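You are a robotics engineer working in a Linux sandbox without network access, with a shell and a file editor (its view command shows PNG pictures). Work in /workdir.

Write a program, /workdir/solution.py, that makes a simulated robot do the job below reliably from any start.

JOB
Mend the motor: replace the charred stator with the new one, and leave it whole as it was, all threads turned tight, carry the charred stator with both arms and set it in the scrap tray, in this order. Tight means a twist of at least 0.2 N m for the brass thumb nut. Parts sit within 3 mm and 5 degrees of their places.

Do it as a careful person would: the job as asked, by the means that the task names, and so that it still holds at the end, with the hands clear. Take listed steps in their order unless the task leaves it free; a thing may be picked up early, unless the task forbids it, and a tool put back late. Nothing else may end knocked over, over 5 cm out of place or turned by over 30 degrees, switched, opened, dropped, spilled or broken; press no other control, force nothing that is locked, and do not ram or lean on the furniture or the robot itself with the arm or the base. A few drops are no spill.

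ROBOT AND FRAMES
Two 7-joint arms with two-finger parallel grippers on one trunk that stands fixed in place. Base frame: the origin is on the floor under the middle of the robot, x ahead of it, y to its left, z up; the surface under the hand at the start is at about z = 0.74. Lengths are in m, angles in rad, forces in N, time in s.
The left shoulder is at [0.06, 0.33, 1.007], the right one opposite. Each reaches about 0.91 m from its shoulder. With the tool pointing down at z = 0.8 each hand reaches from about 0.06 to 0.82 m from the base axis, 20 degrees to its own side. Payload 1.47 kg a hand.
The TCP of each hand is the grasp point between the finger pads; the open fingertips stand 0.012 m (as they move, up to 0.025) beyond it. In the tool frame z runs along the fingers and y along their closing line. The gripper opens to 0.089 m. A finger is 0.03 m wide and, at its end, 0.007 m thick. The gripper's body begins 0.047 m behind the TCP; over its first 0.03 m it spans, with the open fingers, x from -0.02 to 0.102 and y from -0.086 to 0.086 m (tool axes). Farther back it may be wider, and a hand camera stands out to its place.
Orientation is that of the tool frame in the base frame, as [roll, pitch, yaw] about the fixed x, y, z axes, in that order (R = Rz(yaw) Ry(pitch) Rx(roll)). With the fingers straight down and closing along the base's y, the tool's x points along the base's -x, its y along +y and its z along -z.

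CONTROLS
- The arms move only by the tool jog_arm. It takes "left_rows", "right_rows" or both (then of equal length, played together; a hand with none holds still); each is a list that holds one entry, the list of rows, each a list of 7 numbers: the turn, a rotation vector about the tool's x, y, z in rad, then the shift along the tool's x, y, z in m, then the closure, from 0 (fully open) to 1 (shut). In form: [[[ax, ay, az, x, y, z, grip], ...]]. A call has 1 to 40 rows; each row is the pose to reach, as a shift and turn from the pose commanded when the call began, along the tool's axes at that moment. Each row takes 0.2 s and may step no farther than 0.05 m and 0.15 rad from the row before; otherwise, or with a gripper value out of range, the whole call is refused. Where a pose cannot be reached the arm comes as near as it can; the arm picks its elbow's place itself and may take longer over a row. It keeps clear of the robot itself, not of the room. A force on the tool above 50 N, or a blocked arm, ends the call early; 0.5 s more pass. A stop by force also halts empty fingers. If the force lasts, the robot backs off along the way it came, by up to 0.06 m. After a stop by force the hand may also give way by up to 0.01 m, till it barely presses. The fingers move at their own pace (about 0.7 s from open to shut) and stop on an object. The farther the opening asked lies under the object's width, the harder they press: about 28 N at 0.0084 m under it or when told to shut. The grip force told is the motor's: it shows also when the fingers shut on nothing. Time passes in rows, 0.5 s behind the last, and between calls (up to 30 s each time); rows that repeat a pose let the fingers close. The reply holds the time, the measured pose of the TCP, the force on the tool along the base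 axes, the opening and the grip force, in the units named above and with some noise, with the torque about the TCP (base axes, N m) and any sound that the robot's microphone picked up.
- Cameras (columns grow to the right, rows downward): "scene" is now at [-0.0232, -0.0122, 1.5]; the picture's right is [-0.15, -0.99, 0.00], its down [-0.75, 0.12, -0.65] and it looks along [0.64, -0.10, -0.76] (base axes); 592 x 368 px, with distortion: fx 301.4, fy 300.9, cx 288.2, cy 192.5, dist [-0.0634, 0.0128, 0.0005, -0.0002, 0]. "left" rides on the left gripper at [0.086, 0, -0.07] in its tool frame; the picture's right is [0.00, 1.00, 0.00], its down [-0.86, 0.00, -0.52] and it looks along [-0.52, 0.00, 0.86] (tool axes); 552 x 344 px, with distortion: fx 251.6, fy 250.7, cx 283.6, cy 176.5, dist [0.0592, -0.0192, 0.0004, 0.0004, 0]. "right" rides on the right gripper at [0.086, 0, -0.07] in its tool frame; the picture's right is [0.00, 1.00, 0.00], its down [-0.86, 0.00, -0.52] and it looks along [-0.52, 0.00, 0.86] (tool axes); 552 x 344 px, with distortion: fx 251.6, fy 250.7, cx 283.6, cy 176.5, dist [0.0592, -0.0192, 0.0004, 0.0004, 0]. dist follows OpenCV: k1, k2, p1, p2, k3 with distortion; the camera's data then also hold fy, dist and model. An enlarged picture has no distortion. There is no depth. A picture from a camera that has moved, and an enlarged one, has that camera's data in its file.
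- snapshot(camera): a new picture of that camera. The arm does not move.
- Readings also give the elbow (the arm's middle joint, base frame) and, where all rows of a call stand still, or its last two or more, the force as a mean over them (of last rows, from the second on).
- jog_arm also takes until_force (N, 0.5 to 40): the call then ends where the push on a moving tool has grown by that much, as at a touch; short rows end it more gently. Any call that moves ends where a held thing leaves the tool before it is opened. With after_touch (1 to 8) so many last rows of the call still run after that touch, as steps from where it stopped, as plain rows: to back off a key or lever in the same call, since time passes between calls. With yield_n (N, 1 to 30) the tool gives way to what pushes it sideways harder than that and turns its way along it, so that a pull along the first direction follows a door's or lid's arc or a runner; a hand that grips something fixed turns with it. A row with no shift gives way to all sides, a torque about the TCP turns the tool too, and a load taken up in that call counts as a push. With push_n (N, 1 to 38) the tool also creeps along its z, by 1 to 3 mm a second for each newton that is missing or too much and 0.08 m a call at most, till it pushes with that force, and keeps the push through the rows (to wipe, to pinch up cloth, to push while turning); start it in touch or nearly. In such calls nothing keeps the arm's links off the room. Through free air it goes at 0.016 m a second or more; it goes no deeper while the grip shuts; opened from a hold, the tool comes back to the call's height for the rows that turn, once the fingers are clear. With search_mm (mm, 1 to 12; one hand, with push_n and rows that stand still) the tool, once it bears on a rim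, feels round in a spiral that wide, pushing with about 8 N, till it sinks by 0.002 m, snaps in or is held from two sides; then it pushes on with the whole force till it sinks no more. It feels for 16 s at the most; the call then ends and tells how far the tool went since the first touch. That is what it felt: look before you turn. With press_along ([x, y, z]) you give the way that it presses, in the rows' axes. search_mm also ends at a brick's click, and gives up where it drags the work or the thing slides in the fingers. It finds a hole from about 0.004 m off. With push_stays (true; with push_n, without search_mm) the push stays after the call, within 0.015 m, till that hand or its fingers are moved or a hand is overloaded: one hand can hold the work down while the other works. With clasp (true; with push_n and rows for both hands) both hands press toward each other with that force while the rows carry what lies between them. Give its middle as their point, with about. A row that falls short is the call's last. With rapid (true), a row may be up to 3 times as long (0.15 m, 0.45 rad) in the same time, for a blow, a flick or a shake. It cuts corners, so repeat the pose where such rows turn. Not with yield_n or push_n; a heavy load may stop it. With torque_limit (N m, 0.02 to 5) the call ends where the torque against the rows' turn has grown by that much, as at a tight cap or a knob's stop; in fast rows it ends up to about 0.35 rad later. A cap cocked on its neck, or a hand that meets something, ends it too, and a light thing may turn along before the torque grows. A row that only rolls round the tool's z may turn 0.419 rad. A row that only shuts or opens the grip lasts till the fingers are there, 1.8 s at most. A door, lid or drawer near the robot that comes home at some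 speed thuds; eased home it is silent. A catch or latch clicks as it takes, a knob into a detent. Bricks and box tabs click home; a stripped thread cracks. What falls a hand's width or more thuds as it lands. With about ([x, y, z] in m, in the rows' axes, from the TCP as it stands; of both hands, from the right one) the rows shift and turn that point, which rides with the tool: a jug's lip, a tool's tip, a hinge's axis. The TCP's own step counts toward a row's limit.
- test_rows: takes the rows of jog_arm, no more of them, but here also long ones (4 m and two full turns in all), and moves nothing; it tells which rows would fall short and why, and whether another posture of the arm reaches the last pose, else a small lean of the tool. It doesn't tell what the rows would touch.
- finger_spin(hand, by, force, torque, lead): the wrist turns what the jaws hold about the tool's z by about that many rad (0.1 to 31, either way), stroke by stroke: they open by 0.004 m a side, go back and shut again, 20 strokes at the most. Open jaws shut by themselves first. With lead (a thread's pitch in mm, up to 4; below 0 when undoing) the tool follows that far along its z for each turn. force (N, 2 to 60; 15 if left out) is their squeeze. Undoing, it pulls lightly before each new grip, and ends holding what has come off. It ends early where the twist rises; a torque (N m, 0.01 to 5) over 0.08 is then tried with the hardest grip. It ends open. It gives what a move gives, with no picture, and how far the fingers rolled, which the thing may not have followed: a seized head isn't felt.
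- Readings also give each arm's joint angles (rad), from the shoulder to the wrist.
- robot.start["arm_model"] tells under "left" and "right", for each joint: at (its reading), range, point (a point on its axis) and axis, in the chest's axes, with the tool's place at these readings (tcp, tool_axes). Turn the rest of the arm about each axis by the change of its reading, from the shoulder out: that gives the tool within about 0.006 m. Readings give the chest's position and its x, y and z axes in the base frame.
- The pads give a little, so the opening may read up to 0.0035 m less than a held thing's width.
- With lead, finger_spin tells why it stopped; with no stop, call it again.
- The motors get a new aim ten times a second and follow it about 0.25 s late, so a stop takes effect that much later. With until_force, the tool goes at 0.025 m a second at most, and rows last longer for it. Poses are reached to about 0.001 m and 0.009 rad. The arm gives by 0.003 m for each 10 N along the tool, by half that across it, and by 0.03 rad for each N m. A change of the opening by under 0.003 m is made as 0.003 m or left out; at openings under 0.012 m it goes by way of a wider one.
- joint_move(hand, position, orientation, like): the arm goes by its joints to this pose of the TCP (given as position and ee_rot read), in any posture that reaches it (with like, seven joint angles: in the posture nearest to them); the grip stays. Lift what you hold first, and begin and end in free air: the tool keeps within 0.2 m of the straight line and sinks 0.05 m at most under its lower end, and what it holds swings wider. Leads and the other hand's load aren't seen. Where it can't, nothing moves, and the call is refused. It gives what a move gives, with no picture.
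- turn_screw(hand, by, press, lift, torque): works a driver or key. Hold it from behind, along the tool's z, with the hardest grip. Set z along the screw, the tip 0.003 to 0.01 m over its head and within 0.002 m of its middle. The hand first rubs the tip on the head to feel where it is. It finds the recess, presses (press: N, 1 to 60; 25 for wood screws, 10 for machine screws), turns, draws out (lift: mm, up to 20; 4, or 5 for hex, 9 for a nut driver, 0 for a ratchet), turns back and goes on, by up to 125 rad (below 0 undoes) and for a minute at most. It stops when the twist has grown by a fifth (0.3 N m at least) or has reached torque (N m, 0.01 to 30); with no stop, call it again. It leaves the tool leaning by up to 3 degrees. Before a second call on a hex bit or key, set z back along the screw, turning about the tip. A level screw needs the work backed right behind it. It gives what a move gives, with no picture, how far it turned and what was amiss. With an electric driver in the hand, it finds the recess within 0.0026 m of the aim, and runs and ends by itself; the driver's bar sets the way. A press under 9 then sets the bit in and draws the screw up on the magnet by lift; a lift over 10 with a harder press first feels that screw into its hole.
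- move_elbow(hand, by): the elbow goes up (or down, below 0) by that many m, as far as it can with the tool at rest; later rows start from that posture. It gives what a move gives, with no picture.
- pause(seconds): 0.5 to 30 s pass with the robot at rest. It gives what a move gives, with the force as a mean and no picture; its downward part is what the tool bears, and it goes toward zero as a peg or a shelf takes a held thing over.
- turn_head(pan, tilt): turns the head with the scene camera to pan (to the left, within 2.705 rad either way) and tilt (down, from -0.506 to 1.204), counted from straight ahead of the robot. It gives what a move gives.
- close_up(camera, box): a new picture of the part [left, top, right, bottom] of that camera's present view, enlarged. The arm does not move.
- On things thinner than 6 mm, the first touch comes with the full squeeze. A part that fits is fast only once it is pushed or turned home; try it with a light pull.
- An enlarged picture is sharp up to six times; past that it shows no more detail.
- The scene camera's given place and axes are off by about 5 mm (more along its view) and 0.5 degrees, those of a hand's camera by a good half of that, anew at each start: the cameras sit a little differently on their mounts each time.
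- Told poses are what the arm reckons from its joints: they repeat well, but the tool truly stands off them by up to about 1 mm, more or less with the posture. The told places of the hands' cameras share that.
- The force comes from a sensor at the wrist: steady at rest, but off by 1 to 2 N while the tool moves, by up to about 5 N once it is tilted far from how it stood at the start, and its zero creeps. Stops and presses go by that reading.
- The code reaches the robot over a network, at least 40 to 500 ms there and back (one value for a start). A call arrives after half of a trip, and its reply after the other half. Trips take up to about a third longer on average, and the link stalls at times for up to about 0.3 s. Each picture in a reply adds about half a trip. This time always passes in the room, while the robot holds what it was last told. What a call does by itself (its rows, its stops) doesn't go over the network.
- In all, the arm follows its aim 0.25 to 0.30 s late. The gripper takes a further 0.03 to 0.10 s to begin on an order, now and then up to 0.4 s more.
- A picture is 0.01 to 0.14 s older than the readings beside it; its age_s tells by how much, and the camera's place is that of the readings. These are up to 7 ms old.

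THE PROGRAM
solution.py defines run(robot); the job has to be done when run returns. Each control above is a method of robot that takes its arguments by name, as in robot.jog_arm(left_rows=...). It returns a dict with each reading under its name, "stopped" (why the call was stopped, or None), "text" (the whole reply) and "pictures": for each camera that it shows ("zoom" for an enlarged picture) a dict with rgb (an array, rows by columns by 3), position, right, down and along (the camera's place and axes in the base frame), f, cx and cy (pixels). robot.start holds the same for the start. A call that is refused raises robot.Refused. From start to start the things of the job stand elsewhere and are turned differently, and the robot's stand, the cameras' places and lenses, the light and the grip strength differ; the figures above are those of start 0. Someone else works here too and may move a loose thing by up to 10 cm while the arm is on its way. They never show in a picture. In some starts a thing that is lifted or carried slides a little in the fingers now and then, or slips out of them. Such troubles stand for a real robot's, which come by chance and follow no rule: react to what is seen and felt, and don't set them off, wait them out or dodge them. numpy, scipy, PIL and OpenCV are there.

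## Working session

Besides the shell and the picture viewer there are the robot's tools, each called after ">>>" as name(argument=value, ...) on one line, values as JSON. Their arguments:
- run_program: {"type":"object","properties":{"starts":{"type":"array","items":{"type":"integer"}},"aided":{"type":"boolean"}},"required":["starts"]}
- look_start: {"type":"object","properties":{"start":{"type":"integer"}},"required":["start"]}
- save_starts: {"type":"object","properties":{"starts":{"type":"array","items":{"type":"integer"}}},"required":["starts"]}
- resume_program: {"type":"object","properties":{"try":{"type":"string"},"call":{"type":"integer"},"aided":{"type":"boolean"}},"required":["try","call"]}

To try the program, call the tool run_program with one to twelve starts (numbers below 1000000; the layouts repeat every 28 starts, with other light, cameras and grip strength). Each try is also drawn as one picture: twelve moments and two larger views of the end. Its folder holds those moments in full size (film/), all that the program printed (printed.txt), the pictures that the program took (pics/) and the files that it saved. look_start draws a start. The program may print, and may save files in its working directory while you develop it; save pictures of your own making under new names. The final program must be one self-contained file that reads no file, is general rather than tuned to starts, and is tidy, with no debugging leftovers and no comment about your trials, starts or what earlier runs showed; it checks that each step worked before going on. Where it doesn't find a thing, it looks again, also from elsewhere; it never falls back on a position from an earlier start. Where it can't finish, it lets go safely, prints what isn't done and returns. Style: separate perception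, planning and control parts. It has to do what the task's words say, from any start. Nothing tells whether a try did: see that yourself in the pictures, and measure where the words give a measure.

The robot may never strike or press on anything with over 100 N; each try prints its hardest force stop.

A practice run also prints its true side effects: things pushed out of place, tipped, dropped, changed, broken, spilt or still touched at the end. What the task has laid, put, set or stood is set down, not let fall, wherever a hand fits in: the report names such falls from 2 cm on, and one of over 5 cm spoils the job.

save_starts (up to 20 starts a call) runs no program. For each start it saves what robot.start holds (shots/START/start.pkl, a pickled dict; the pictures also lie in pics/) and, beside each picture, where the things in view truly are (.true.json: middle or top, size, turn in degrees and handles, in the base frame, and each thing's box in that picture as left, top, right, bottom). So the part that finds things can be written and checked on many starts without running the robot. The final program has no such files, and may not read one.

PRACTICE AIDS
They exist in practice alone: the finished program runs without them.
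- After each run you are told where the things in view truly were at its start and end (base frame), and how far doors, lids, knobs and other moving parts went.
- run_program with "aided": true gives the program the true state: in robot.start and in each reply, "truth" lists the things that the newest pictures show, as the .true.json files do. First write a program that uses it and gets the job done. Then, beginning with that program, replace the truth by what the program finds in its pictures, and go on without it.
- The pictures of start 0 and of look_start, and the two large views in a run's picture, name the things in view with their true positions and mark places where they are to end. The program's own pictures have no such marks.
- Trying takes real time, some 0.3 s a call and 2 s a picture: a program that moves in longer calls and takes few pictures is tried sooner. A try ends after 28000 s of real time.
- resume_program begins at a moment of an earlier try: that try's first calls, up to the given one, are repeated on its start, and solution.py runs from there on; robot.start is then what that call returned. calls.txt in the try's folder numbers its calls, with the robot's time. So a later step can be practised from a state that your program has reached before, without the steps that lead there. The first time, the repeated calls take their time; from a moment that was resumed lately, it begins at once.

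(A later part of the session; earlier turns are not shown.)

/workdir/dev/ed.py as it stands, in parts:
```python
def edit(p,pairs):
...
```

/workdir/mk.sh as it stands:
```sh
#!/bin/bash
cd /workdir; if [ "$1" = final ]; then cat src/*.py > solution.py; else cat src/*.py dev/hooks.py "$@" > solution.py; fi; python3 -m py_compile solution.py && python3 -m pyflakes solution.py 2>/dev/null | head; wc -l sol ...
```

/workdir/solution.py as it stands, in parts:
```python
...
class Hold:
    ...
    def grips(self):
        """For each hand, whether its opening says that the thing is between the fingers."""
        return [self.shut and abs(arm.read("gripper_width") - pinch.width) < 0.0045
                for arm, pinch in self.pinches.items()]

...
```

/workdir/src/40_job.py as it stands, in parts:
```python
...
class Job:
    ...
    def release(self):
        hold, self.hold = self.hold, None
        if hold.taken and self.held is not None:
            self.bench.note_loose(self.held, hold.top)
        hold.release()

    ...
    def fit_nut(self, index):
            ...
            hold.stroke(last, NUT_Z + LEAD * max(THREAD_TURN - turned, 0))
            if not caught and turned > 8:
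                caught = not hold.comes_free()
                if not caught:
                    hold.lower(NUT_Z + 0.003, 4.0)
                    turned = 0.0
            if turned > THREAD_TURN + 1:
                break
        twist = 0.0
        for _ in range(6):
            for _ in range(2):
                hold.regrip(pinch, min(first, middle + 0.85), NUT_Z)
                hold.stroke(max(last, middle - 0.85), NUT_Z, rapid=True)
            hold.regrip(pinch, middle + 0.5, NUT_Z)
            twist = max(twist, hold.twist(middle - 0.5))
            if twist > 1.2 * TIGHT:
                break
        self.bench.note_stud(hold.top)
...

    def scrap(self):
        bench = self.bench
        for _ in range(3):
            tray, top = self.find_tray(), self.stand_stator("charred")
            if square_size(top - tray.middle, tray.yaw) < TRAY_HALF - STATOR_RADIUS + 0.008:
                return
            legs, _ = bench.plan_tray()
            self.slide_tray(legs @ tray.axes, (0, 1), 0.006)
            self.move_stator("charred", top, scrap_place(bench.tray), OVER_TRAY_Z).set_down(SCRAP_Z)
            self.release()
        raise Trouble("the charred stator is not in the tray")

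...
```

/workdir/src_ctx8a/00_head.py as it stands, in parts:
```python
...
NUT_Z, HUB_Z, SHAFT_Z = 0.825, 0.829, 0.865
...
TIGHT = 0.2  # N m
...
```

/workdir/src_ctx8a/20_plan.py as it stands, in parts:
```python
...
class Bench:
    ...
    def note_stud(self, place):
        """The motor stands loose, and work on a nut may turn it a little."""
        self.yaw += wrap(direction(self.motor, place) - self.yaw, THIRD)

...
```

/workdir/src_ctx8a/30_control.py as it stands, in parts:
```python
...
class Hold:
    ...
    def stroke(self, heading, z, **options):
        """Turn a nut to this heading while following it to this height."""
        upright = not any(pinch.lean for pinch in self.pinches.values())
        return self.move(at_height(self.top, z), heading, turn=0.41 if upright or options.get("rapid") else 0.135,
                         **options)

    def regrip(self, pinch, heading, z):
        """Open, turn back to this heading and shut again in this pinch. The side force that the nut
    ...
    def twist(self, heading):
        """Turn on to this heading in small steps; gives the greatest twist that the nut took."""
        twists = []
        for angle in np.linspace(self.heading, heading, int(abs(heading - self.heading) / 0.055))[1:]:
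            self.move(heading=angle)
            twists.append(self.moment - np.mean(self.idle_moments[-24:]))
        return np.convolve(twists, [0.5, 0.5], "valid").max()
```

```bash
cd /workdir && cat > /tmp/e.py <<'E'
import sys; sys.path.insert(0,'dev')
from ed import edit
edit('src/40_job.py',[
(('''        twist = 0.0
        for _ in range(6):''','    def scrap(self):'),'''        twist = self.tighten(pinch, first, last)
        self.bench.note_stud(hold.top)
        self.release()
        print(f"Nut {index + 1} takes a twist of {twist:.2f} N m.")
        if twist < TIGHT:
            self.doubts.append(f"nut {index + 1} is not tight")

    def tighten(self, pinch, first, last):
        """Turn the held nut till the pads slip on it; gives the greatest twist that it took. Each round
        takes it a little farther, so the less twist the fingers give, the more rounds they make."""
        hold, middle, twists = self.hold, (first + last) / 2, []
        while len(twists) < 9 and sum(max(twist - 0.85 * TIGHT, 0) for twist in twists) < 1.6 * TIGHT:
            for _ in range(2):
                hold.regrip(pinch, min(first, middle + 0.85), NUT_Z)
                hold.stroke(max(last, middle - 0.85), NUT_Z, rapid=True)
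            hold.regrip(pinch, middle + 0.5, NUT_Z)
            twists.append(hold.twist(middle - 0.5))
        return max(twists)

''')])
E
python3 /tmp/e.py; sed -n '/def fit_nut/,/def tighten/p' src/40_job.py; cat src/10_see.py
```

```text
    def fit_nut(self, index):
        pinch, last, first = plan_strokes(self.bench.studs()[index])
        middle = (first + last) / 2
        if index in self.bench.off:
            self.start_nut(index, middle)
        else:
            self.take((pinch,), self.find_on_circle(pinch.hand, NUT, index, NUT_Z, 0.01), middle)
        hold, turned, caught = self.hold, 0.0, False
        hold.regrip(pinch, min(first, middle + 0.85), NUT_LOOSE_Z)
        hold.stroke(max(last, middle - 0.85), NUT_LOOSE_Z - 0.0015)
        for _ in range(int(2.5 * THREAD_TURN / (first - last))):
            hold.regrip(pinch, first, NUT_Z + LEAD * max(THREAD_TURN - turned, 0))
            turned += first - last
            hold.stroke(last, NUT_Z + LEAD * max(THREAD_TURN - turned, 0))
            if not caught and turned > 8:
                caught = not hold.comes_free()
                if not caught:
                    hold.lower(NUT_Z + 0.003, 4.0)
                    turned = 0.0
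            if turned > THREAD_TURN + 1:
                break
        twist = self.tighten(pinch, first, last)
        self.bench.note_stud(hold.top)
        self.release()
        print(f"Nut {index + 1} takes a twist of {twist:.2f} N m.")
        if twist < TIGHT:
            self.doubts.append(f"nut {index + 1} is not tight")

    def tighten(self, pinch, first, last):


# ------------------------------------------------------------------------------------------------
# Perception
# ------------------------------------------------------------------------------------------------

# Tones (log brightness, redness, yellowness) less those of the table's wood, and their spreads.
MAROON = (-0.43, 0.34, -0.165), (0.35, 0.14, 0.10)
ZINC = (-0.22, -0.19, -0.25), (0.30, 0.08, 0.08)
WINDINGS = (-0.90, 0.00, -0.15), (0.50, 0.30, 0.25)
WOOD = (0.0, 0.0, 0.0), (0.35, 0.08, 0.08)

# Round things as level circles: radius, height above the thing's top, and whether the picture
# turns brighter (1), darker (-1) or either (0) outward across the circle.
SHAFT_END = ((0.0045, 0.0, 1), (0.0075, 0.0, 0))
NUT = ((0.0030, 0.0, 1), (HEAD_RADIUS, 0.0, 0))
UPTURNED_NUT = ((0.0033, 0.0, 1), (STEM_RADIUS, 0.0, 0), (HEAD_RADIUS, HEAD_HEIGHT - NUT_HEIGHT, 0))
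STUD = ((0.0020, 0.0, 0), (0.0030, -0.001, 0))
HOLE = ((0.0040, 0.0, 0),)
BEARING = ((0.0083, 0.0, 1), (0.0168, 0.0, 0))
COVER = ((0.0085, 0.0, 0), (0.0225, -0.0035, 0), (MOTOR_RADIUS, FLANGE_Z - HUB_Z, 0))
HOUSING = ((0.078, -0.001, 0), (0.085, 0.0, 0), (0.0945, 0.0, 0), (MOTOR_RADIUS, 0.0, 0))
STATOR = SHAFT_END + ((STATOR_RADIUS, -0.08, 0),)
MOTOR = SHAFT_END + ((MOTOR_RADIUS, FLANGE_Z - SHAFT_Z, 0),)
BLOCK = ((0.0100, 0.0, 1), (0.0432, 0.0, 0))
LEAST_SCORE = 0.45


class View:
    """A picture with its camera; mount corrects the told place (3) and axes (3) of the camera."""

    def __init__(self, picture, mount=np.zeros(6)):
        self.picture = picture
        told = np.array([picture["right"], picture["down"], picture["along"]], float).T
        self.position = np.array(picture["position"], float) + told @ mount[:3]
        self.axes = told @ Rotation.from_rotvec(mount[3:]).as_matrix()

    def project(self, points):
        local = (np.asarray(points) - self.position) @ self.axes
        depth = np.maximum(local[..., 2], 1e-3)
        x, y = np.clip(local[..., 0] / depth, -1.6, 1.6), np.clip(local[..., 1] / depth, -1.6, 1.6)
        k1, k2, p1, p2, k3 = self.picture.get("dist", (0, 0, 0, 0, 0))
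        r2 = x * x + y * y
        k = 1 + r2 * (k1 + r2 * (k2 + r2 * k3))
        u = x * k + 2 * p1 * x * y + p2 * (r2 + 2 * x * x)
        v = y * k + p1 * (r2 + 2 * y * y) + 2 * p2 * x * y
        f = self.picture["f"]
        return np.stack([f * u + self.picture["cx"],
                         self.picture.get("fy", f) * v + self.picture["cy"]], -1)

    def shows(self, points, margin=2):
        pixels = self.project(points)
        size = np.array(self.picture["rgb"].shape[1::-1])
        return np.all((pixels >= margin) & (pixels <= size - 1 - margin), -1)

    def colours(self, points):
        """The colours at a two-dimensional array of points."""
        pixels = self.project(points).astype(np.float32)
        rgb = np.asarray(self.picture["rgb"], np.float32)
        return np.maximum(cv2.remap(rgb, pixels, None, cv2.INTER_CUBIC, None, cv2.BORDER_REPLICATE), 0)

    def tones(self, points):
        logs = np.log(self.colours(points) + 4)
        return np.stack([logs.mean(-1), logs[..., 0] - logs[..., 1], logs[..., 1] - logs[..., 2]], -1)

    def cast(self, point, z):
        """The point of this height that the given one hides, or is hidden by."""
        return self.position + (point - self.position) * (z - self.position[2]) / (point[2] - self.position[2])

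    def pixel_size(self, point):
        return float((point - self.position) @ self.axes[:, 2]) / self.picture["f"]


def level_grid(centre, half, step):
    """A square of level points round the centre; its first index runs along x."""
    ticks = np.arange(-int(half / step), int(half / step) + 1) * step
    return centre + np.stack(np.broadcast_arrays(ticks[:, None], ticks[None, :], 0.0), -1)


def mean_under(image, kernel):
    kernel = np.asarray(kernel, np.float32)
    return cv2.filter2D(image.astype(np.float32), -1, kernel / np.abs(kernel).sum(),
                        borderType=cv2.BORDER_CONSTANT)


def likeness(tones, wood, kind):
    return np.exp(-0.5 * (((tones - wood - kind[0]) / kind[1]) ** 2).sum(-1))


def peak(score):
    return np.unravel_index(np.argmax(score), score.shape)


def square_size(offsets, yaw):
    """Half the side of the square of this yaw on which each offset lies."""
    return np.maximum(np.abs(offsets @ unit(yaw)), np.abs(offsets @ unit(yaw + np.pi / 2)))


class Survey:
    """The table as the head sees it, good to a few centimetres."""

    STEP = 0.004

    def __init__(self, view):
        self.view = view
        self.grid = level_grid(np.array([0.65, -0.05, TABLE_Z]), 0.8, self.STEP)
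        self.shown = view.shows(self.grid) & (np.abs(self.grid[..., 0] - 0.68) < 0.36)
        self.tones = view.tones(self.grid)
        tones = self.tones[self.shown & (np.abs(self.grid[..., 1]) < 0.5)]
        tones = tones[tones[:, 2] > np.median(tones[:, 2])]
        self.wood = np.median(tones[tones[:, 0] > np.median(tones[:, 0])], 0)
        self.bare = likeness(self.tones, self.wood, WOOD) * self.shown
        self.around = level_grid(np.zeros(3), 0.2, self.STEP)

    def _layer(self, z, kind):
        return likeness(self.view.tones(self.grid + (z - TABLE_Z) * UP), self.wood, kind) * self.shown

    def _disc(self, z, kind, radius, allowed=True):
        """The best disc of this kind that has bare wood before and beside it."""
        distance = np.linalg.norm(self.around, axis=-1)
        before = (np.abs(distance - radius - 0.03) < 0.015) & (self.around[..., 0] < 0)
        score = (mean_under(self._layer(z, kind), distance < radius)
                 * np.sqrt(np.maximum(mean_under(self.bare, before), 0)) * allowed)
        best = peak(score)
        return self.grid[best].copy() if score[best] > 0.25 else None

    def motor(self):
        return self._disc(0.80, MAROON, MOTOR_RADIUS)

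    def stator(self, others):
        """The stator that stands free, apart from the other things."""
        allowed = np.all([apart(self.grid, other) > 0.14 for other in others], 0)
        return self._disc(0.79, WINDINGS, STATOR_RADIUS, allowed)

    def tray(self):
        zinc = self._layer(0.76, ZINC)
        found = []
        for yaw in np.radians(np.arange(-45, 45, 5)):
            size = square_size(self.around, yaw)
            corners = (size < TRAY_HALF) & (np.linalg.norm(self.around, axis=-1) > TRAY_HALF)
            score = (mean_under(zinc, size < TRAY_HALF) * mean_under(zinc, corners)
                     * mean_under(self.bare, np.abs(size - TRAY_HALF - 0.02) < 0.01))
            found.append((score.max(), yaw, self.grid[peak(score)].copy()))
        score, yaw, middle = max(found, key=lambda f: f[0])
        return Tray(middle, yaw) if score > 0.05 else None

    def front_edge(self, motor):
        """How far the table reaches from the motor's middle toward the robot."""
        reach = np.arange(MOTOR_RADIUS + 0.04, 0.4, 0.002)
        across = np.linspace(-0.3, 0.3, 61)
        points = motor + np.stack(np.broadcast_arrays(-reach[:, None], across[None, :], 0.0), -1)
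        brightness = np.percentile(self.view.tones(points)[..., 0], 70, axis=1)
        darker = np.flatnonzero(brightness < np.maximum.accumulate(brightness) - 0.16)
        return reach[darker[0] if len(darker) else -1]


def ring_scores(view, rings, grid, step):
    """For each point of a level grid, how well the rings round it lie on edges (up to 1)."""
    middle = grid[len(grid) // 2, len(grid) // 2]
    faint = 0.02 * step / view.pixel_size(middle)
    total = 0.0
    for radius, rise, sign in rings:
        pad = int(radius / step) + 3
        plane = level_grid(middle + rise * UP, (len(grid) // 2 + pad + 0.5) * step, step)
        tones = cv2.GaussianBlur(view.tones(plane), (0, 0), 0.8) * view.shows(plane)[..., None]
        gx, gy = np.gradient(tones, axis=(0, 1)) * cv2.erode(view.shows(plane).astype(np.uint8), None)[..., None]
        offsets = level_grid(np.zeros(3), (pad + 0.5) * step, step)
        band = np.maximum(1 - np.abs(np.linalg.norm(offsets, axis=-1) - radius) / step, 0)
        angle = np.arctan2(offsets[..., 1], offsets[..., 0])
        if sign:
            size = sign * np.sqrt(gx[..., 0] ** 2 + gy[..., 0] ** 2 + 4 * faint ** 2)
            parts = (gx[..., 0] / size, np.cos(angle)), (gy[..., 0] / size, np.sin(angle))
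        else:
            size = (gx ** 2 + gy ** 2).sum(-1) + faint ** 2
            parts = (((gx ** 2 - gy ** 2).sum(-1) / size, np.cos(2 * angle)),
                     (2 * (gx * gy).sum(-1) / size, np.sin(2 * angle)))
        for field, wave in parts:
            kernel = band * wave
            total = total + mean_under(field, kernel)[pad:-pad, pad:-pad] * np.abs(kernel).sum() / band.sum()
    return total / len(rings)


def edge_offsets(view, points, normals, sign, width):
    """How far along each normal the nearest strong edge lies, and how strong it is."""
    ticks = np.linspace(-width, width, 25)
    samples = points[:, None] + ticks[None, :, None] * normals[:, None]
    slope = np.gradient(cv2.GaussianBlur(view.colours(samples), (7, 1), 1.5), axis=1)
    strength = np.maximum(sign * slope.mean(-1), 0) if sign else np.linalg.norm(slope, axis=-1) / 1.7
    best = np.argmax(strength * np.exp(-(ticks / width) ** 2), 1)
    top = strength[np.arange(len(points)), best]
    near = np.maximum(strength - 0.6 * top[:, None], 0) * (np.abs(np.arange(25) - best[:, None]) <= 5) + 1e-9
    return near @ ticks / near.sum(1), top / (top + 1.5) * view.shows(points, 4)


def robust_solve(matrix, values, weights, priors, scale):
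    """Least squares that drops outliers; priors are the spreads of the unknowns about zero."""
    trust = weights
    for _ in range(6):
        normal = matrix.T @ (matrix * trust[:, None]) + np.diag((scale / np.asarray(priors)) ** 2)
        solution = np.linalg.solve(normal, matrix.T @ (values * trust))
        trust = weights / (1 + ((values - matrix @ solution) / scale) ** 2) ** 2
    return solution


def fit_rings(view, rings, centre, z_spread=1e-5):
    """Move the centre till the rings lie on the picture's edges to a fraction of a pixel."""
    centre = np.array(centre, float)
    for _ in range(3):
        pixel, rows, values, weights = view.pixel_size(centre), [], [], []
        for index, (radius, rise, sign) in enumerate(rings):
            count = int(np.clip(2 * np.pi * radius / pixel, 36, 240))
            normals = np.array([unit(a) for a in np.arange(count) * 2 * np.pi / count])
            points = centre + rise * UP + radius * normals
            width = min(max(3 * pixel, 0.05 * min(radius, 0.012)), 0.7 * radius)
            offsets, strength = edge_offsets(view, points, normals, sign, width)
            rays = points - view.position
            rows.append(np.c_[normals[:, :2], -(rays * normals).sum(1) / rays[:, 2],
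                              np.tile(np.eye(len(rings))[index], (count, 1))])
            values.append(offsets)
            weights.append(strength)
        centre += robust_solve(np.vstack(rows), np.concatenate(values), np.concatenate(weights),
                               [0.01, 0.01, z_spread] + [0.0002] * len(rings), 0.5 * pixel)[:3]
    return centre


def find_rings(view, rings, guess, span, others=(), rival=None):
    """The place of a round thing within span of the guess and apart from the others, or None.
    It is None too if the rival's rings fit better."""
    if not view.shows(guess, -150):
        return None
    radii = [ring[0] for ring in rings]
    step = max(0.7 * view.pixel_size(guess), min(max(radii) / 30, 0.0004), min(radii) / 60)
    grid = level_grid(guess, span, step)
    scores = ring_scores(view, rings, grid, step)
    for other in others:
        scores[apart(grid, view.cast(other, guess[2])) < 0.02] = 0
    best, least = peak(scores), max(LEAST_SCORE, ring_scores(view, rival, grid, step).max() if rival else 0)
    return fit_rings(view, rings, grid[best]) if scores[best] > least else None


def find_triad(view, rings, centre):
    """The yaw of three round things on the stud circle about the centre."""
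    step = 0.7 * view.pixel_size(centre)
    grid = level_grid(centre, STUD_CIRCLE + 0.004, step)
    slack = np.ones((2 * int(0.0012 / step) + 1,) * 2)
    scores = cv2.dilate(ring_scores(view, rings, grid, step).astype(np.float32), slack)
    yaws = np.arange(-THIRD / 2, THIRD / 2, 0.002)
    angles = yaws[:, None] + THIRD * np.arange(3)
    cells = np.rint(STUD_CIRCLE / step * np.array([np.cos(angles), np.sin(angles)])).astype(int)
    total = scores[tuple(cells + len(grid) // 2)].sum(1)
    return yaws[np.argmax(np.convolve(np.tile(total, 3), np.ones(9), "same")[len(yaws):-len(yaws)])]


def triad_yaw(centre, guess, points):
    """The yaw that the points found on the stud circle give, or None if there are none."""
    errors = [wrap(direction(centre, point) - guess, THIRD) for point in points
              if point is not None and abs(apart(point, centre) - STUD_CIRCLE) < 0.0025]
    return guess + np.median(errors) if errors else None


def find_lying_nut(view, guess, span, others=()):
    """A nut that lies on its side on the level of the guess, by the T of its brass outline, or None."""
    step, z = max(view.pixel_size(guess), 0.0004), guess[2] + HEAD_RADIUS
    grid = level_grid(at_height(guess, z), span + 0.025, step)
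    around = level_grid(np.zeros(3), 0.025, step)
    tones, shown = view.tones(grid), view.shows(grid)
    hue = tones[..., 2] - tones[..., 1]
    brass = np.clip((hue - np.median(hue[shown]) - 0.03) / 0.12, 0, 1) * shown
    allowed = apart(grid, guess) < span
    for other in others:
        allowed &= apart(grid, view.cast(other, z)) > 0.022

    def match(inside):
        beside = cv2.dilate(inside.astype(np.uint8), np.ones((2 * int(0.004 / step) + 1,) * 2)) > inside
        score = (mean_under(brass, inside) - mean_under(brass, beside)) * allowed
        return score.max(), grid[peak(score)]

    found = []
    for yaw in np.arange(0, 2 * np.pi, 0.06):
        along, across = around @ unit(yaw), np.abs(around @ unit(yaw + np.pi / 2))
        radius = np.where(along > NUT_HEIGHT / 2 - HEAD_HEIGHT, HEAD_RADIUS, STEM_RADIUS)
        found.append((*match((np.abs(along) < NUT_HEIGHT / 2) & (across < radius)), yaw))
    score, middle, yaw = max(found, key=lambda f: f[0])
    as_disc, _ = match(np.linalg.norm(around, axis=-1) < HEAD_RADIUS)
    return Part(at_height(middle, guess[2]), unit(yaw)) if score > max(as_disc, 0.35) else None


def find_lean(view, top):
    """The bearing toward which the stator with this top leans, or None if it stands upright."""
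    grid = level_grid(top, 0.04, 0.002)
    middle = grid[peak(ring_scores(view, STATOR[-1:], grid, 0.002))]
    return direction(middle, top) if apart(middle, top) > 0.012 else None


def stator_face(view, top):
    """The edges on a stator's end plate, unrolled: a row for each radius, a column for each degree."""
    rays = np.array([unit(angle) for angle in np.radians(np.arange(360))])
    tones = view.tones(top - PLATE_DEPTH * UP + np.arange(0.014, 0.04, 0.0004)[:, None, None] * rays)
    edges = np.linalg.norm(np.gradient(cv2.GaussianBlur(tones, (0, 0), 1.0), axis=(0, 1)), axis=(0, 3))
    edges = cv2.GaussianBlur(edges / (edges + 2 * np.median(edges) + 1e-6), (0, 0), 1.5)
    edges -= edges.mean(1, keepdims=True)
    return edges / np.linalg.norm(edges)


def turn_between(face, model):
    """The turn that makes a stator's face like the model, or None if no turn does."""
    match = np.fft.irfft((np.fft.rfft(model) * np.conj(np.fft.rfft(face))).sum(0))
    return wrap(np.radians(np.argmax(match))) if match.max() > 0.4 else None


def find_tray(view, guess, span, turn):
    """The tray by the line between its grey rim and the warm wood round it, or None."""
    step, middle = 0.003, at_height(guess.middle, TRAY_RIM_Z)
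    grid, around = level_grid(middle, span + 0.18, step), level_grid(np.zeros(3), 0.18, step)
    warmth, shown = view.tones(grid)[..., 1:].sum(-1), view.shows(grid)
    warmth = np.clip(warmth, *np.percentile(warmth[shown], [10, 70]))
    warmth = (warmth - (warmth.min() + warmth.max()) / 2) * shown
    found = []
    for yaw in guess.yaw + np.arange(-turn, turn, 0.03):
        beyond = square_size(around, yaw) - TRAY_HALF
        score = mean_under(warmth, np.sign(beyond) * (np.abs(beyond) < 0.012)) * (apart(grid, middle) < span)
        found.append((score.max(), yaw, grid[peak(score)]))
    score, yaw, middle = max(found, key=lambda f: f[0])
    if score < 0.06:
        return None
    for width in (0.007, 0.005, 0.004):
        normals = np.repeat([unit(yaw + k * np.pi / 2) for k in range(4)], 40, 0)
        along = np.tile(np.linspace(-0.085, 0.085, 40), 4)
        points = middle + TRAY_HALF * normals + along[:, None] * np.cross(UP, normals)
        offsets, strength = edge_offsets(view, points, normals, 0, width)
        *shift, twist, _ = robust_solve(np.c_[normals[:, :2], -along, np.ones(len(along))], offsets,
                                        strength, [0.01, 0.01, 0.1, 0.003], 0.0015)
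        middle, yaw = middle + [*shift, 0], yaw + twist
    return Tray(at_height(middle, TABLE_Z), wrap(yaw, np.pi / 2))


def crossing(rays):
    """The point nearest to rays, each given by two points."""
    matrix, values = np.zeros((3, 3)), np.zeros(3)
    for origin, through in rays:
        way = (through - origin) / np.linalg.norm(through - origin)
        across = np.eye(3) - np.outer(way, way)
        matrix, values = matrix + across, values + across @ origin
    return np.linalg.solve(matrix, values)


def fit_mount(pictures, shaft, yaw):
    """How a hand camera sits on its mount, from pictures of the shut motor at several rolls.

    Gives the mount, the motor's middle and its yaw, or None if too few marks were seen.
    """
    def marks(centre, turn, play=np.zeros(3)):
        return [at_height(centre + play, SHAFT_Z)] + triad(centre, turn, NUT_Z)

    seen = []
    for picture in pictures:
        view = View(picture)
        for index, mark in enumerate(marks(shaft, yaw)):
            found = find_rings(view, NUT if index else SHAFT_END, mark, 0.012)
            if found is not None:
                seen.append((picture, index, view.project(found)))

    def misses(x):
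        points = marks(shaft + [*x[6:8], 0], yaw + x[8], np.r_[x[9:], 0])
        pixels = [View(picture, x[:6]).project(points[index]) - pixel for picture, index, pixel in seen]
        return np.r_[x / ([0.003] * 3 + [0.006] * 3 + [0.05, 0.05, 0.5, 0.0003, 0.0003]), np.ravel(pixels) / 0.3]

    rough = least_squares(misses, np.zeros(11), x_scale=0.001, loss="soft_l1")
    fit = least_squares(misses, rough.x, x_scale=0.001, loss="cauchy", f_scale=2.0)
    if np.sum(np.linalg.norm(fit.fun[11:].reshape(-1, 2), axis=1) < 2.5) < 8:
        return None
    return fit.x[:6], shaft + [*fit.x[6:8], 0], yaw + fit.x[8]
```

```bash
cd /workdir
./mk.sh final; awk 'length>116' solution.py | wc -l; grep -n -i -E 'truth|open\(|pickle|log\(' solution.py | grep -v np.log; cp solution.py dev/final_041.py
```

```text
2218 solution.py
0
```

>>> run_program(starts=[282,311,340,369,398,428,459,488,518,548,578,607], aided=false)

```text
start 282: the program ran to its end; ended at 1844 s after 1119 calls; force stops 0; side effects: none; picture: runs/041_start282/film.png
truly, at the start (base frame, m): new stator middle [0.577, -0.348, 0.814], turned -60.0 degrees; maroon top cover middle [0.655, -0.13, 0.811], turned -90.0 degrees; brass thumb nut middle [0.743, -0.13, 0.811], turned -90.0 degrees; brass thumb nut middle [0.611, -0.054, 0.811], turned -90.0 degrees; brass thumb nut middle [0.611, -0.206, 0.811], turned -90.0 degrees; charred stator middle [0.655, -0.13, 0.805], turned -90.0 degrees; scrap top [0.738, 0.144, 0.744], turned -95.0 degrees; round stator block middle [0.577, -0.348, 0.755], turned -60.0 degrees; maroon motor housing middle [0.655, -0.13, 0.775], turned -90.0 degrees
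truly, at the end (base frame, m): new stator middle [0.653, -0.131, 0.805], turned -93.0 degrees; maroon top cover middle [0.653, -0.132, 0.811], turned -93.0 degrees; brass thumb nut middle [0.74, -0.136, 0.811], turned -43.0 degrees; brass thumb nut middle [0.613, -0.053, 0.811], turned -180.0 degrees; brass thumb nut middle [0.605, -0.205, 0.811], turned -170.0 degrees; charred stator middle [0.736, 0.125, 0.804], turned -102.0 degrees; scrap top [0.738, 0.144, 0.744], turned -95.0 degrees; round stator block middle [0.577, -0.348, 0.755], turned -60.0 degrees
Nut 1 takes a twist of 0.37 N m.
Nut 2 takes a twist of 0.39 N m.
Nut 3 takes a twist of 0.38 N m.
The motor is mended and the charred stator is in the scrap tray.

start 311: the program ran to its end; ended at 2408 s after 1324 calls; force stops 0; side effects: none; picture: runs/041_start311/film.png
truly, at the start (base frame, m): new stator middle [0.718, -0.428, 0.814], turned -92.0 degrees; maroon top cover middle [0.705, -0.13, 0.811], turned -90.0 degrees; brass thumb nut middle [0.793, -0.13, 0.811], turned -90.0 degrees; brass thumb nut middle [0.661, -0.054, 0.811], turned -90.0 degrees; brass thumb nut middle [0.661, -0.206, 0.811], turned -90.0 degrees; charred stator middle [0.705, -0.13, 0.805], turned -90.0 degrees; scrap top [0.769, 0.155, 0.744], turned -105.0 degrees; maroon motor housing middle [0.705, -0.13, 0.775], turned -90.0 degrees; scrap tray middle [0.769, 0.155, 0.757], turned -105.0 degrees; round stator block middle [0.718, -0.428, 0.755], turned -92.0 degrees
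truly, at the end (base frame, m): new stator middle [0.704, -0.132, 0.805], turned -93.0 degrees; maroon top cover middle [0.704, -0.132, 0.811], turned -92.0 degrees; brass thumb nut middle [0.791, -0.135, 0.811], turned -57.0 degrees; brass thumb nut middle [0.663, -0.055, 0.811], turned -97.0 degrees; brass thumb nut middle [0.657, -0.206, 0.811], turned -23.0 degrees; charred stator middle [0.76, 0.136, 0.804], turned -111.0 degrees; scrap top [0.765, 0.155, 0.744], turned -106.0 degrees; drying oven timer dial middle [0.572, 0.659, 1.066], turned to 0.0 degrees (shut 0.0, open 270.0)
truly, parts that move: drying oven timer dial turns from 0 (shut) to 270 (open) degrees: 0 at the start, 0 to 0 on the way, 0 at the end
Trying again, as stopped in row 6 (right hand): the held thing left the tool.
Nut 1 takes a twist of 0.35 N m.
Nut 2 takes a twist of 0.34 N m.
Nut 3 takes a twist of 0.33 N m.
The motor is mended and the charred stator is in the scrap tray.

start 340: the program ran to its end; ended at 2021 s after 1169 calls; force stops 0; side effects: none; picture: runs/041_start340/film.png
truly, at the start (base frame, m): new stator middle [0.643, -0.343, 0.814], turned -117.0 degrees; maroon top cover middle [0.655, -0.08, 0.811], turned -90.0 degrees; brass thumb nut middle [0.743, -0.08, 0.811], turned -90.0 degrees; brass thumb nut middle [0.611, -0.004, 0.811], turned -90.0 degrees; brass thumb nut middle [0.611, -0.156, 0.811], turned -90.0 degrees; charred stator middle [0.655, -0.08, 0.805], turned -90.0 degrees; scrap top [0.706, 0.334, 0.744], turned -80.0 degrees; maroon motor housing middle [0.655, -0.08, 0.775], turned -90.0 degrees; round stator block middle [0.643, -0.343, 0.755], turned -117.0 degrees
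truly, at the end (base frame, m): new stator middle [0.653, -0.081, 0.805], turned -92.0 degrees; maroon top cover middle [0.653, -0.08, 0.811], turned -92.0 degrees; brass thumb nut middle [0.741, -0.084, 0.811], turned -64.0 degrees; brass thumb nut middle [0.612, -0.004, 0.811], turned 166.0 degrees; brass thumb nut middle [0.607, -0.155, 0.811], turned -142.0 degrees; charred stator middle [0.706, 0.312, 0.804], turned -116.0 degrees; scrap top [0.703, 0.333, 0.744], turned -80.0 degrees
Nut 1 takes a twist of 0.38 N m.
Nut 2 takes a twist of 0.37 N m.
Nut 3 takes a twist of 0.35 N m.
The motor is mended and the charred stator is in the scrap tray.

start 369: the program ran to its end; ended at 2049 s after 1179 calls; force stops 0; side effects: none; picture: runs/041_start369/film.png
truly, at the start (base frame, m): new stator middle [0.556, -0.325, 0.814], turned -100.0 degrees; maroon top cover middle [0.655, -0.08, 0.811], turned -90.0 degrees; brass thumb nut middle [0.743, -0.08, 0.811], turned -90.0 degrees; brass thumb nut middle [0.611, -0.004, 0.811], turned -90.0 degrees; brass thumb nut middle [0.611, -0.156, 0.811], turned -90.0 degrees; charred stator middle [0.655, -0.08, 0.805], turned -90.0 degrees; scrap top [0.739, 0.293, 0.744], turned -104.0 degrees; round stator block middle [0.556, -0.325, 0.755], turned -100.0 degrees; maroon motor housing middle [0.655, -0.08, 0.775], turned -90.0 degrees; round stator block middle [0.643, -0.571, 0.755], turned -80.0 degrees; scrap tray middle [0.739, 0.293, 0.757], turned -104.0 degrees
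truly, at the end (base frame, m): new stator middle [0.653, -0.08, 0.805], turned -89.0 degrees; maroon top cover middle [0.654, -0.081, 0.811], turned -90.0 degrees; brass thumb nut middle [0.741, -0.081, 0.811], turned -36.0 degrees; brass thumb nut middle [0.61, -0.004, 0.811], turned -176.0 degrees; brass thumb nut middle [0.609, -0.156, 0.811], turned -145.0 degrees; charred stator middle [0.733, 0.276, 0.804], turned -115.0 degrees; scrap top [0.736, 0.294, 0.744], turned -105.0 degrees; round stator block middle [0.556, -0.325, 0.755], turned -100.0 degrees
Nut 1 takes a twist of 0.36 N m.
Nut 2 takes a twist of 0.37 N m.
Nut 3 takes a twist of 0.40 N m.
The motor is mended and the charred stator is in the scrap tray.

start 398: the program ran to its end; ended at 1826 s after 1102 calls; force stops 0; side effects: none; picture: runs/041_start398/film.png
truly, at the start (base frame, m): new stator middle [0.514, -0.34, 0.814], turned -72.0 degrees; maroon top cover middle [0.605, -0.13, 0.811], turned -90.0 degrees; brass thumb nut middle [0.693, -0.13, 0.811], turned -90.0 degrees; brass thumb nut middle [0.561, -0.054, 0.811], turned -90.0 degrees; brass thumb nut middle [0.561, -0.206, 0.811], turned -90.0 degrees; charred stator middle [0.605, -0.13, 0.805], turned -90.0 degrees; scrap top [0.64, 0.237, 0.744], turned -71.0 degrees; scrap tray middle [0.64, 0.237, 0.757], turned -71.0 degrees; maroon motor housing middle [0.605, -0.13, 0.775], turned -90.0 degrees; motor leaflet middle [0.829, -0.23, 0.873], turned -90.0 degrees
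truly, at the end (base frame, m): new stator middle [0.602, -0.13, 0.805], turned -91.0 degrees; maroon top cover middle [0.602, -0.131, 0.811], turned -90.0 degrees; brass thumb nut middle [0.689, -0.13, 0.811], turned 166.0 degrees; brass thumb nut middle [0.558, -0.054, 0.811], turned -121.0 degrees; brass thumb nut middle [0.558, -0.206, 0.811], turned 118.0 degrees; charred stator middle [0.645, 0.217, 0.804], turned -105.0 degrees; scrap top [0.64, 0.237, 0.744], turned -71.0 degrees; round stator block middle [0.514, -0.34, 0.755], turned -72.0 degrees
Nut 1 takes a twist of 0.34 N m.
Nut 2 takes a twist of 0.35 N m.
Nut 3 takes a twist of 0.35 N m.
The motor is mended and the charred stator is in the scrap tray.

start 428: the program ran to its end; ended at 2175 s after 1240 calls; force stops 0; side effects: none; picture: runs/041_start428/film.png
truly, at the start (base frame, m): new stator middle [0.604, -0.248, 0.814], turned -104.0 degrees; maroon top cover middle [0.655, -0.03, 0.811], turned -90.0 degrees; brass thumb nut middle [0.742, -0.03, 0.811], turned -90.0 degrees; brass thumb nut middle [0.611, 0.046, 0.811], turned -90.0 degrees; brass thumb nut middle [0.611, -0.106, 0.811], turned -90.0 degrees; charred stator middle [0.655, -0.03, 0.805], turned -90.0 degrees; scrap top [0.68, 0.402, 0.744], turned -91.0 degrees; maroon motor housing middle [0.655, -0.03, 0.775], turned -90.0 degrees; scrap tray middle [0.68, 0.402, 0.757], turned -91.0 degrees; round stator block middle [0.604, -0.248, 0.755], turned -104.0 degrees
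truly, at the end (base frame, m): new stator middle [0.653, -0.031, 0.805], turned -92.0 degrees; maroon top cover middle [0.653, -0.031, 0.811], turned -92.0 degrees; brass thumb nut middle [0.741, -0.033, 0.811], turned 93.0 degrees; brass thumb nut middle [0.612, 0.047, 0.811], turned 117.0 degrees; brass thumb nut middle [0.607, -0.105, 0.811], turned -89.0 degrees; charred stator middle [0.679, 0.377, 0.804], turned -116.0 degrees; scrap top [0.68, 0.395, 0.744], turned -91.0 degrees; round stator block middle [0.604, -0.248, 0.755], turned -104.0 degrees
Nut 1 takes a twist of 0.32 N m.
Nut 2 takes a twist of 0.38 N m.
Nut 3 takes a twist of 0.35 N m.
The motor is mended and the charred stator is in the scrap tray.

start 459: the program ran to its end; ended at 2079 s after 1274 calls; force stops 0; side effects: none; picture: runs/041_start459/film.png
truly, at the start (base frame, m): new stator middle [0.61, -0.411, 0.814], turned -61.0 degrees; maroon top cover middle [0.655, -0.13, 0.811], turned -90.0 degrees; brass thumb nut middle [0.743, -0.13, 0.811], turned -90.0 degrees; brass thumb nut middle [0.611, -0.054, 0.811], turned -90.0 degrees; brass thumb nut middle [0.611, -0.206, 0.811], turned -90.0 degrees; charred stator middle [0.655, -0.13, 0.805], turned -90.0 degrees; scrap top [0.628, 0.22, 0.744], turned -101.0 degrees; scrap tray middle [0.628, 0.22, 0.757], turned -101.0 degrees; maroon motor housing middle [0.655, -0.13, 0.775], turned -90.0 degrees
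truly, at the end (base frame, m): new stator middle [0.653, -0.131, 0.805], turned -92.0 degrees; maroon top cover middle [0.652, -0.132, 0.811], turned -92.0 degrees; brass thumb nut middle [0.74, -0.135, 0.811], turned -134.0 degrees; brass thumb nut middle [0.612, -0.054, 0.811], turned -5.0 degrees; brass thumb nut middle [0.606, -0.205, 0.811], turned 140.0 degrees; charred stator middle [0.625, 0.202, 0.804], turned -116.0 degrees; scrap top [0.628, 0.22, 0.744], turned -101.0 degrees; round stator block middle [0.61, -0.409, 0.755], turned -62.0 degrees
Nut 1 takes a twist of 0.30 N m.
Nut 2 takes a twist of 0.32 N m.
Nut 3 takes a twist of 0.33 N m.
The motor is mended and the charred stator is in the scrap tray.

start 488: the program ran to its end; ended at 2294 s after 1184 calls; force stops 0; side effects: none; picture: runs/041_start488/film.png
truly, at the start (base frame, m): new stator middle [0.548, -0.226, 0.814], turned -65.0 degrees; maroon top cover middle [0.605, 0.02, 0.811], turned -90.0 degrees; brass thumb nut middle [0.692, 0.02, 0.811], turned -90.0 degrees; brass thumb nut middle [0.561, 0.096, 0.811], turned -90.0 degrees; brass thumb nut middle [0.561, -0.056, 0.811], turned -90.0 degrees; charred stator middle [0.605, 0.02, 0.805], turned -90.0 degrees; scrap top [0.611, 0.408, 0.744], turned -117.0 degrees; round stator block middle [0.548, -0.226, 0.755], turned -65.0 degrees; maroon motor housing middle [0.605, 0.02, 0.775], turned -90.0 degrees; motor leaflet middle [0.825, -0.083, 0.873], turned -89.0 degrees; scrap tray middle [0.611, 0.408, 0.757], turned -117.0 degrees
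truly, at the end (base frame, m): new stator middle [0.605, 0.02, 0.805], turned -90.0 degrees; maroon top cover middle [0.604, 0.02, 0.811], turned -91.0 degrees; brass thumb nut middle [0.692, 0.02, 0.811], turned -168.0 degrees; brass thumb nut middle [0.562, 0.097, 0.811], turned 45.0 degrees; brass thumb nut middle [0.56, -0.055, 0.811], turned -144.0 degrees; charred stator middle [0.602, 0.385, 0.804], turned -110.0 degrees; scrap top [0.61, 0.402, 0.744], turned -117.0 degrees; round stator block middle [0.548, -0.226, 0.755], turned -65.0 degrees; scrap tray middle [0.61, 0.402, 0.757], turned -117.0 degrees
Nut 1 takes a twist of 0.34 N m.
Nut 2 takes a twist of 0.38 N m.
Nut 3 takes a twist of 0.35 N m.
The motor is mended and the charred stator is in the scrap tray.

start 518: the program ran to its end; ended at 2653 s after 1409 calls; force stops 0; side effects: none; picture: runs/041_start518/film.png
truly, at the start (base frame, m): new stator middle [0.653, -0.239, 0.814], turned -89.0 degrees; maroon top cover middle [0.655, -0.03, 0.811], turned -90.0 degrees; brass thumb nut middle [0.743, -0.03, 0.811], turned -90.0 degrees; brass thumb nut middle [0.611, 0.046, 0.811], turned -90.0 degrees; brass thumb nut middle [0.611, -0.106, 0.811], turned -90.0 degrees; charred stator middle [0.655, -0.03, 0.805], turned -90.0 degrees; scrap top [0.732, 0.294, 0.744], turned -94.0 degrees; maroon motor housing middle [0.655, -0.03, 0.775], turned -90.0 degrees; round stator block middle [0.653, -0.239, 0.755], turned -89.0 degrees; scrap tray middle [0.732, 0.294, 0.757], turned -94.0 degrees
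truly, at the end (base frame, m): new stator middle [0.654, -0.031, 0.805], turned -92.0 degrees; maroon top cover middle [0.653, -0.031, 0.811], turned -92.0 degrees; brass thumb nut middle [0.741, -0.034, 0.811], turned -94.0 degrees; brass thumb nut middle [0.612, 0.046, 0.811], turned 16.0 degrees; brass thumb nut middle [0.607, -0.105, 0.811], turned -85.0 degrees; charred stator middle [0.725, 0.273, 0.804], turned -116.0 degrees; scrap top [0.727, 0.293, 0.744], turned -95.0 degrees
Nut 1 takes a twist of 0.26 N m.
Nut 2 takes a twist of 0.29 N m.
Nut 3 takes a twist of 0.27 N m.
The motor is mended and the charred stator is in the scrap tray.

start 548: the program ran to its end; ended at 2149 s after 1335 calls; force stops 0; side effects: none; picture: runs/041_start548/film.png
truly, at the start (base frame, m): new stator middle [0.7, -0.293, 0.814], turned -77.0 degrees; maroon top cover middle [0.705, -0.08, 0.811], turned -90.0 degrees; brass thumb nut middle [0.793, -0.08, 0.811], turned -90.0 degrees; brass thumb nut middle [0.661, -0.004, 0.811], turned -90.0 degrees; brass thumb nut middle [0.661, -0.156, 0.811], turned -90.0 degrees; charred stator middle [0.705, -0.08, 0.805], turned -90.0 degrees; scrap top [0.672, 0.234, 0.744], turned -101.0 degrees; scrap tray middle [0.672, 0.234, 0.757], turned -101.0 degrees; round stator block middle [0.7, -0.293, 0.755], turned -77.0 degrees; maroon motor housing middle [0.705, -0.08, 0.775], turned -90.0 degrees
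truly, at the end (base frame, m): new stator middle [0.701, -0.081, 0.805], turned -94.0 degrees; maroon top cover middle [0.701, -0.082, 0.811], turned -94.0 degrees; brass thumb nut middle [0.789, -0.087, 0.811], turned -13.0 degrees; brass thumb nut middle [0.662, -0.003, 0.811], turned -81.0 degrees; brass thumb nut middle [0.653, -0.154, 0.811], turned 21.0 degrees; charred stator middle [0.667, 0.214, 0.804], turned -121.0 degrees; scrap top [0.672, 0.234, 0.744], turned -101.0 degrees
Nut 1 takes a twist of 0.34 N m.
Trying again, as stopped in row 6 (right hand): the held thing left the tool.
Nut 2 takes a twist of 0.34 N m.
Nut 3 takes a twist of 0.35 N m.
The motor is mended and the charred stator is in the scrap tray.

start 578: the program ran to its end; ended at 2366 s after 1272 calls; force stops 0; side effects: none; picture: runs/041_start578/film.png
truly, at the start (base frame, m): new stator middle [0.648, -0.339, 0.814], turned -69.0 degrees; maroon top cover middle [0.705, -0.08, 0.811], turned -90.0 degrees; brass thumb nut middle [0.792, -0.08, 0.811], turned -90.0 degrees; brass thumb nut middle [0.661, -0.004, 0.811], turned -90.0 degrees; brass thumb nut middle [0.661, -0.156, 0.811], turned -90.0 degrees; charred stator middle [0.705, -0.08, 0.805], turned -90.0 degrees; scrap top [0.74, 0.313, 0.744], turned -68.0 degrees; round stator block middle [0.648, -0.339, 0.755], turned -69.0 degrees; round stator block middle [0.67, -0.521, 0.755], turned -112.0 degrees; maroon motor housing middle [0.705, -0.08, 0.775], turned -90.0 degrees; motor leaflet middle [0.929, -0.16, 0.873], turned -89.0 degrees
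truly, at the end (base frame, m): new stator middle [0.701, -0.081, 0.805], turned -93.0 degrees; maroon top cover middle [0.701, -0.081, 0.811], turned -93.0 degrees; brass thumb nut middle [0.788, -0.086, 0.811], turned -83.0 degrees; brass thumb nut middle [0.661, -0.003, 0.811], turned -89.0 degrees; brass thumb nut middle [0.653, -0.155, 0.811], turned -125.0 degrees; charred stator middle [0.742, 0.291, 0.804], turned -126.0 degrees; scrap top [0.735, 0.31, 0.744], turned -68.0 degrees
Nut 1 takes a twist of 0.28 N m.
Nut 2 takes a twist of 0.34 N m.
Nut 3 takes a twist of 0.33 N m.
The motor is mended and the charred stator is in the scrap tray.

start 607: the program ran to its end; ended at 1909 s after 1216 calls; force stops 0; side effects: none; picture: runs/041_start607/film.png
truly, at the start (base frame, m): new stator middle [0.548, -0.316, 0.814], turned -107.0 degrees; maroon top cover middle [0.655, -0.08, 0.811], turned -90.0 degrees; brass thumb nut middle [0.742, -0.08, 0.811], turned -90.0 degrees; brass thumb nut middle [0.611, -0.004, 0.811], turned -90.0 degrees; brass thumb nut middle [0.611, -0.156, 0.811], turned -90.0 degrees; charred stator middle [0.655, -0.08, 0.805], turned -90.0 degrees; scrap top [0.623, 0.235, 0.744], turned -73.0 degrees; scrap tray middle [0.623, 0.235, 0.757], turned -73.0 degrees; round stator block middle [0.548, -0.316, 0.755], turned -107.0 degrees; maroon motor housing middle [0.655, -0.08, 0.775], turned -90.0 degrees
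truly, at the end (base frame, m): new stator middle [0.653, -0.081, 0.805], turned -91.0 degrees; maroon top cover middle [0.654, -0.081, 0.811], turned -91.0 degrees; brass thumb nut middle [0.741, -0.083, 0.811], turned -14.0 degrees; brass thumb nut middle [0.611, -0.004, 0.811], turned -112.0 degrees; brass thumb nut middle [0.608, -0.156, 0.811], turned -148.0 degrees; charred stator middle [0.628, 0.216, 0.804], turned -107.0 degrees; scrap top [0.623, 0.235, 0.744], turned -73.0 degrees; round stator block middle [0.548, -0.316, 0.755], turned -107.0 degrees
Nut 1 takes a twist of 0.29 N m.
Nut 2 takes a twist of 0.30 N m.
Nut 3 takes a twist of 0.34 N m.
The motor is mended and the charred stator is in the scrap tray.
```

View /workdir/runs/041_start548/film.png

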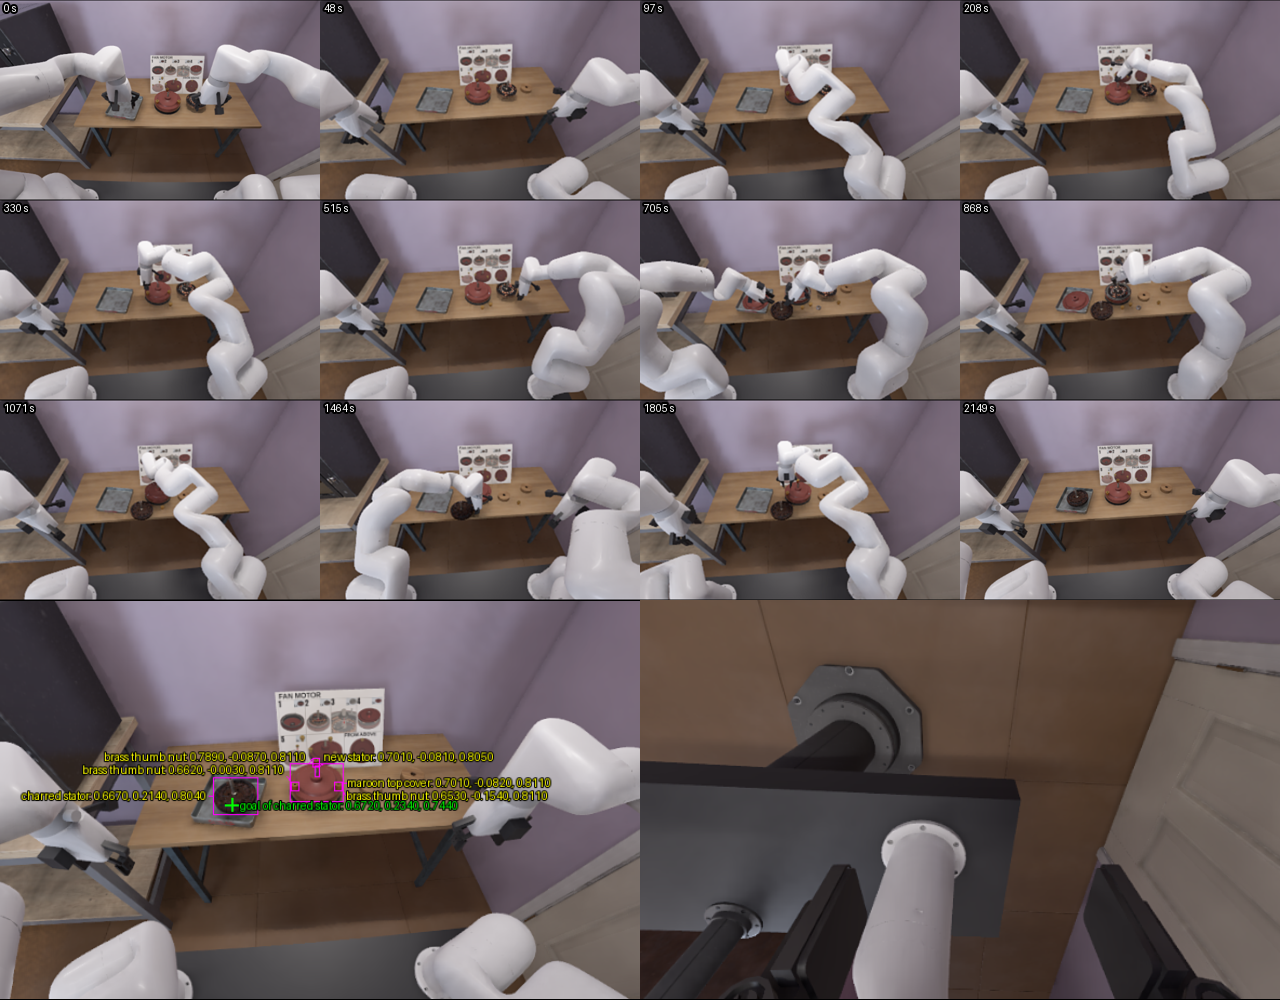

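```bash
cd /workdir; ls runs/041_start548 runs/041_start548/film; ls runs/041_start548/pics | wc -l; ls runs/041_start548/pics | grep png | tail -60 | tr '\n' ' '; head -3 runs/041_start548/calls.txt
```

```text
runs/041_start548:
calls.txt
film
film.png
pics
printed.txt
solution.py

runs/041_start548/film:
00_0s.png
01_48s.png
02_97s.png
03_208s.png
04_330s.png
05_515s.png
06_705s.png
07_868s.png
08_1071s.png
09_1464s.png
10_1805s.png
11_2149s.png
304
548_zoom.png 550_zoom.png 553_zoom.png 563_zoom.png 565_zoom.png 567_zoom.png 569_zoom.png 571_zoom.png 573_zoom.png 575_zoom.png 577_zoom.png 579_zoom.png 606_zoom.png 608_zoom.png 612_zoom.png 614_zoom.png 616_zoom.png 617_zoom.png 618_zoom.png 620_zoom.png 623_zoom.png 624_left.png 636_left.png 654_zoom.png 656_zoom.png 661_zoom.png 663_zoom.png 665_zoom.png 667_zoom.png 885_zoom.png 887_zoom.png 889_zoom.png 891_zoom.png 894_zoom.png 896_zoom.png 910_zoom.png 912_zoom.png 914_zoom.png 916_zoom.png 918_zoom.png 920_right.png 922_zoom.png 924_zoom.png 926_zoom.png 928_zoom.png 930_zoom.png 932_zoom.png 934_right.png 936_zoom.png 938_zoom.png 940_zoom.png 962_zoom.png 964_right.png 966_zoom.png 968_zoom.png 970_zoom.png 992_zoom.png 994_right.png 996_zoom.png 998_zoom.png 1 2.8 s jog_arm
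2 3.9 s turn_head
3 4.0 s snapshot
```

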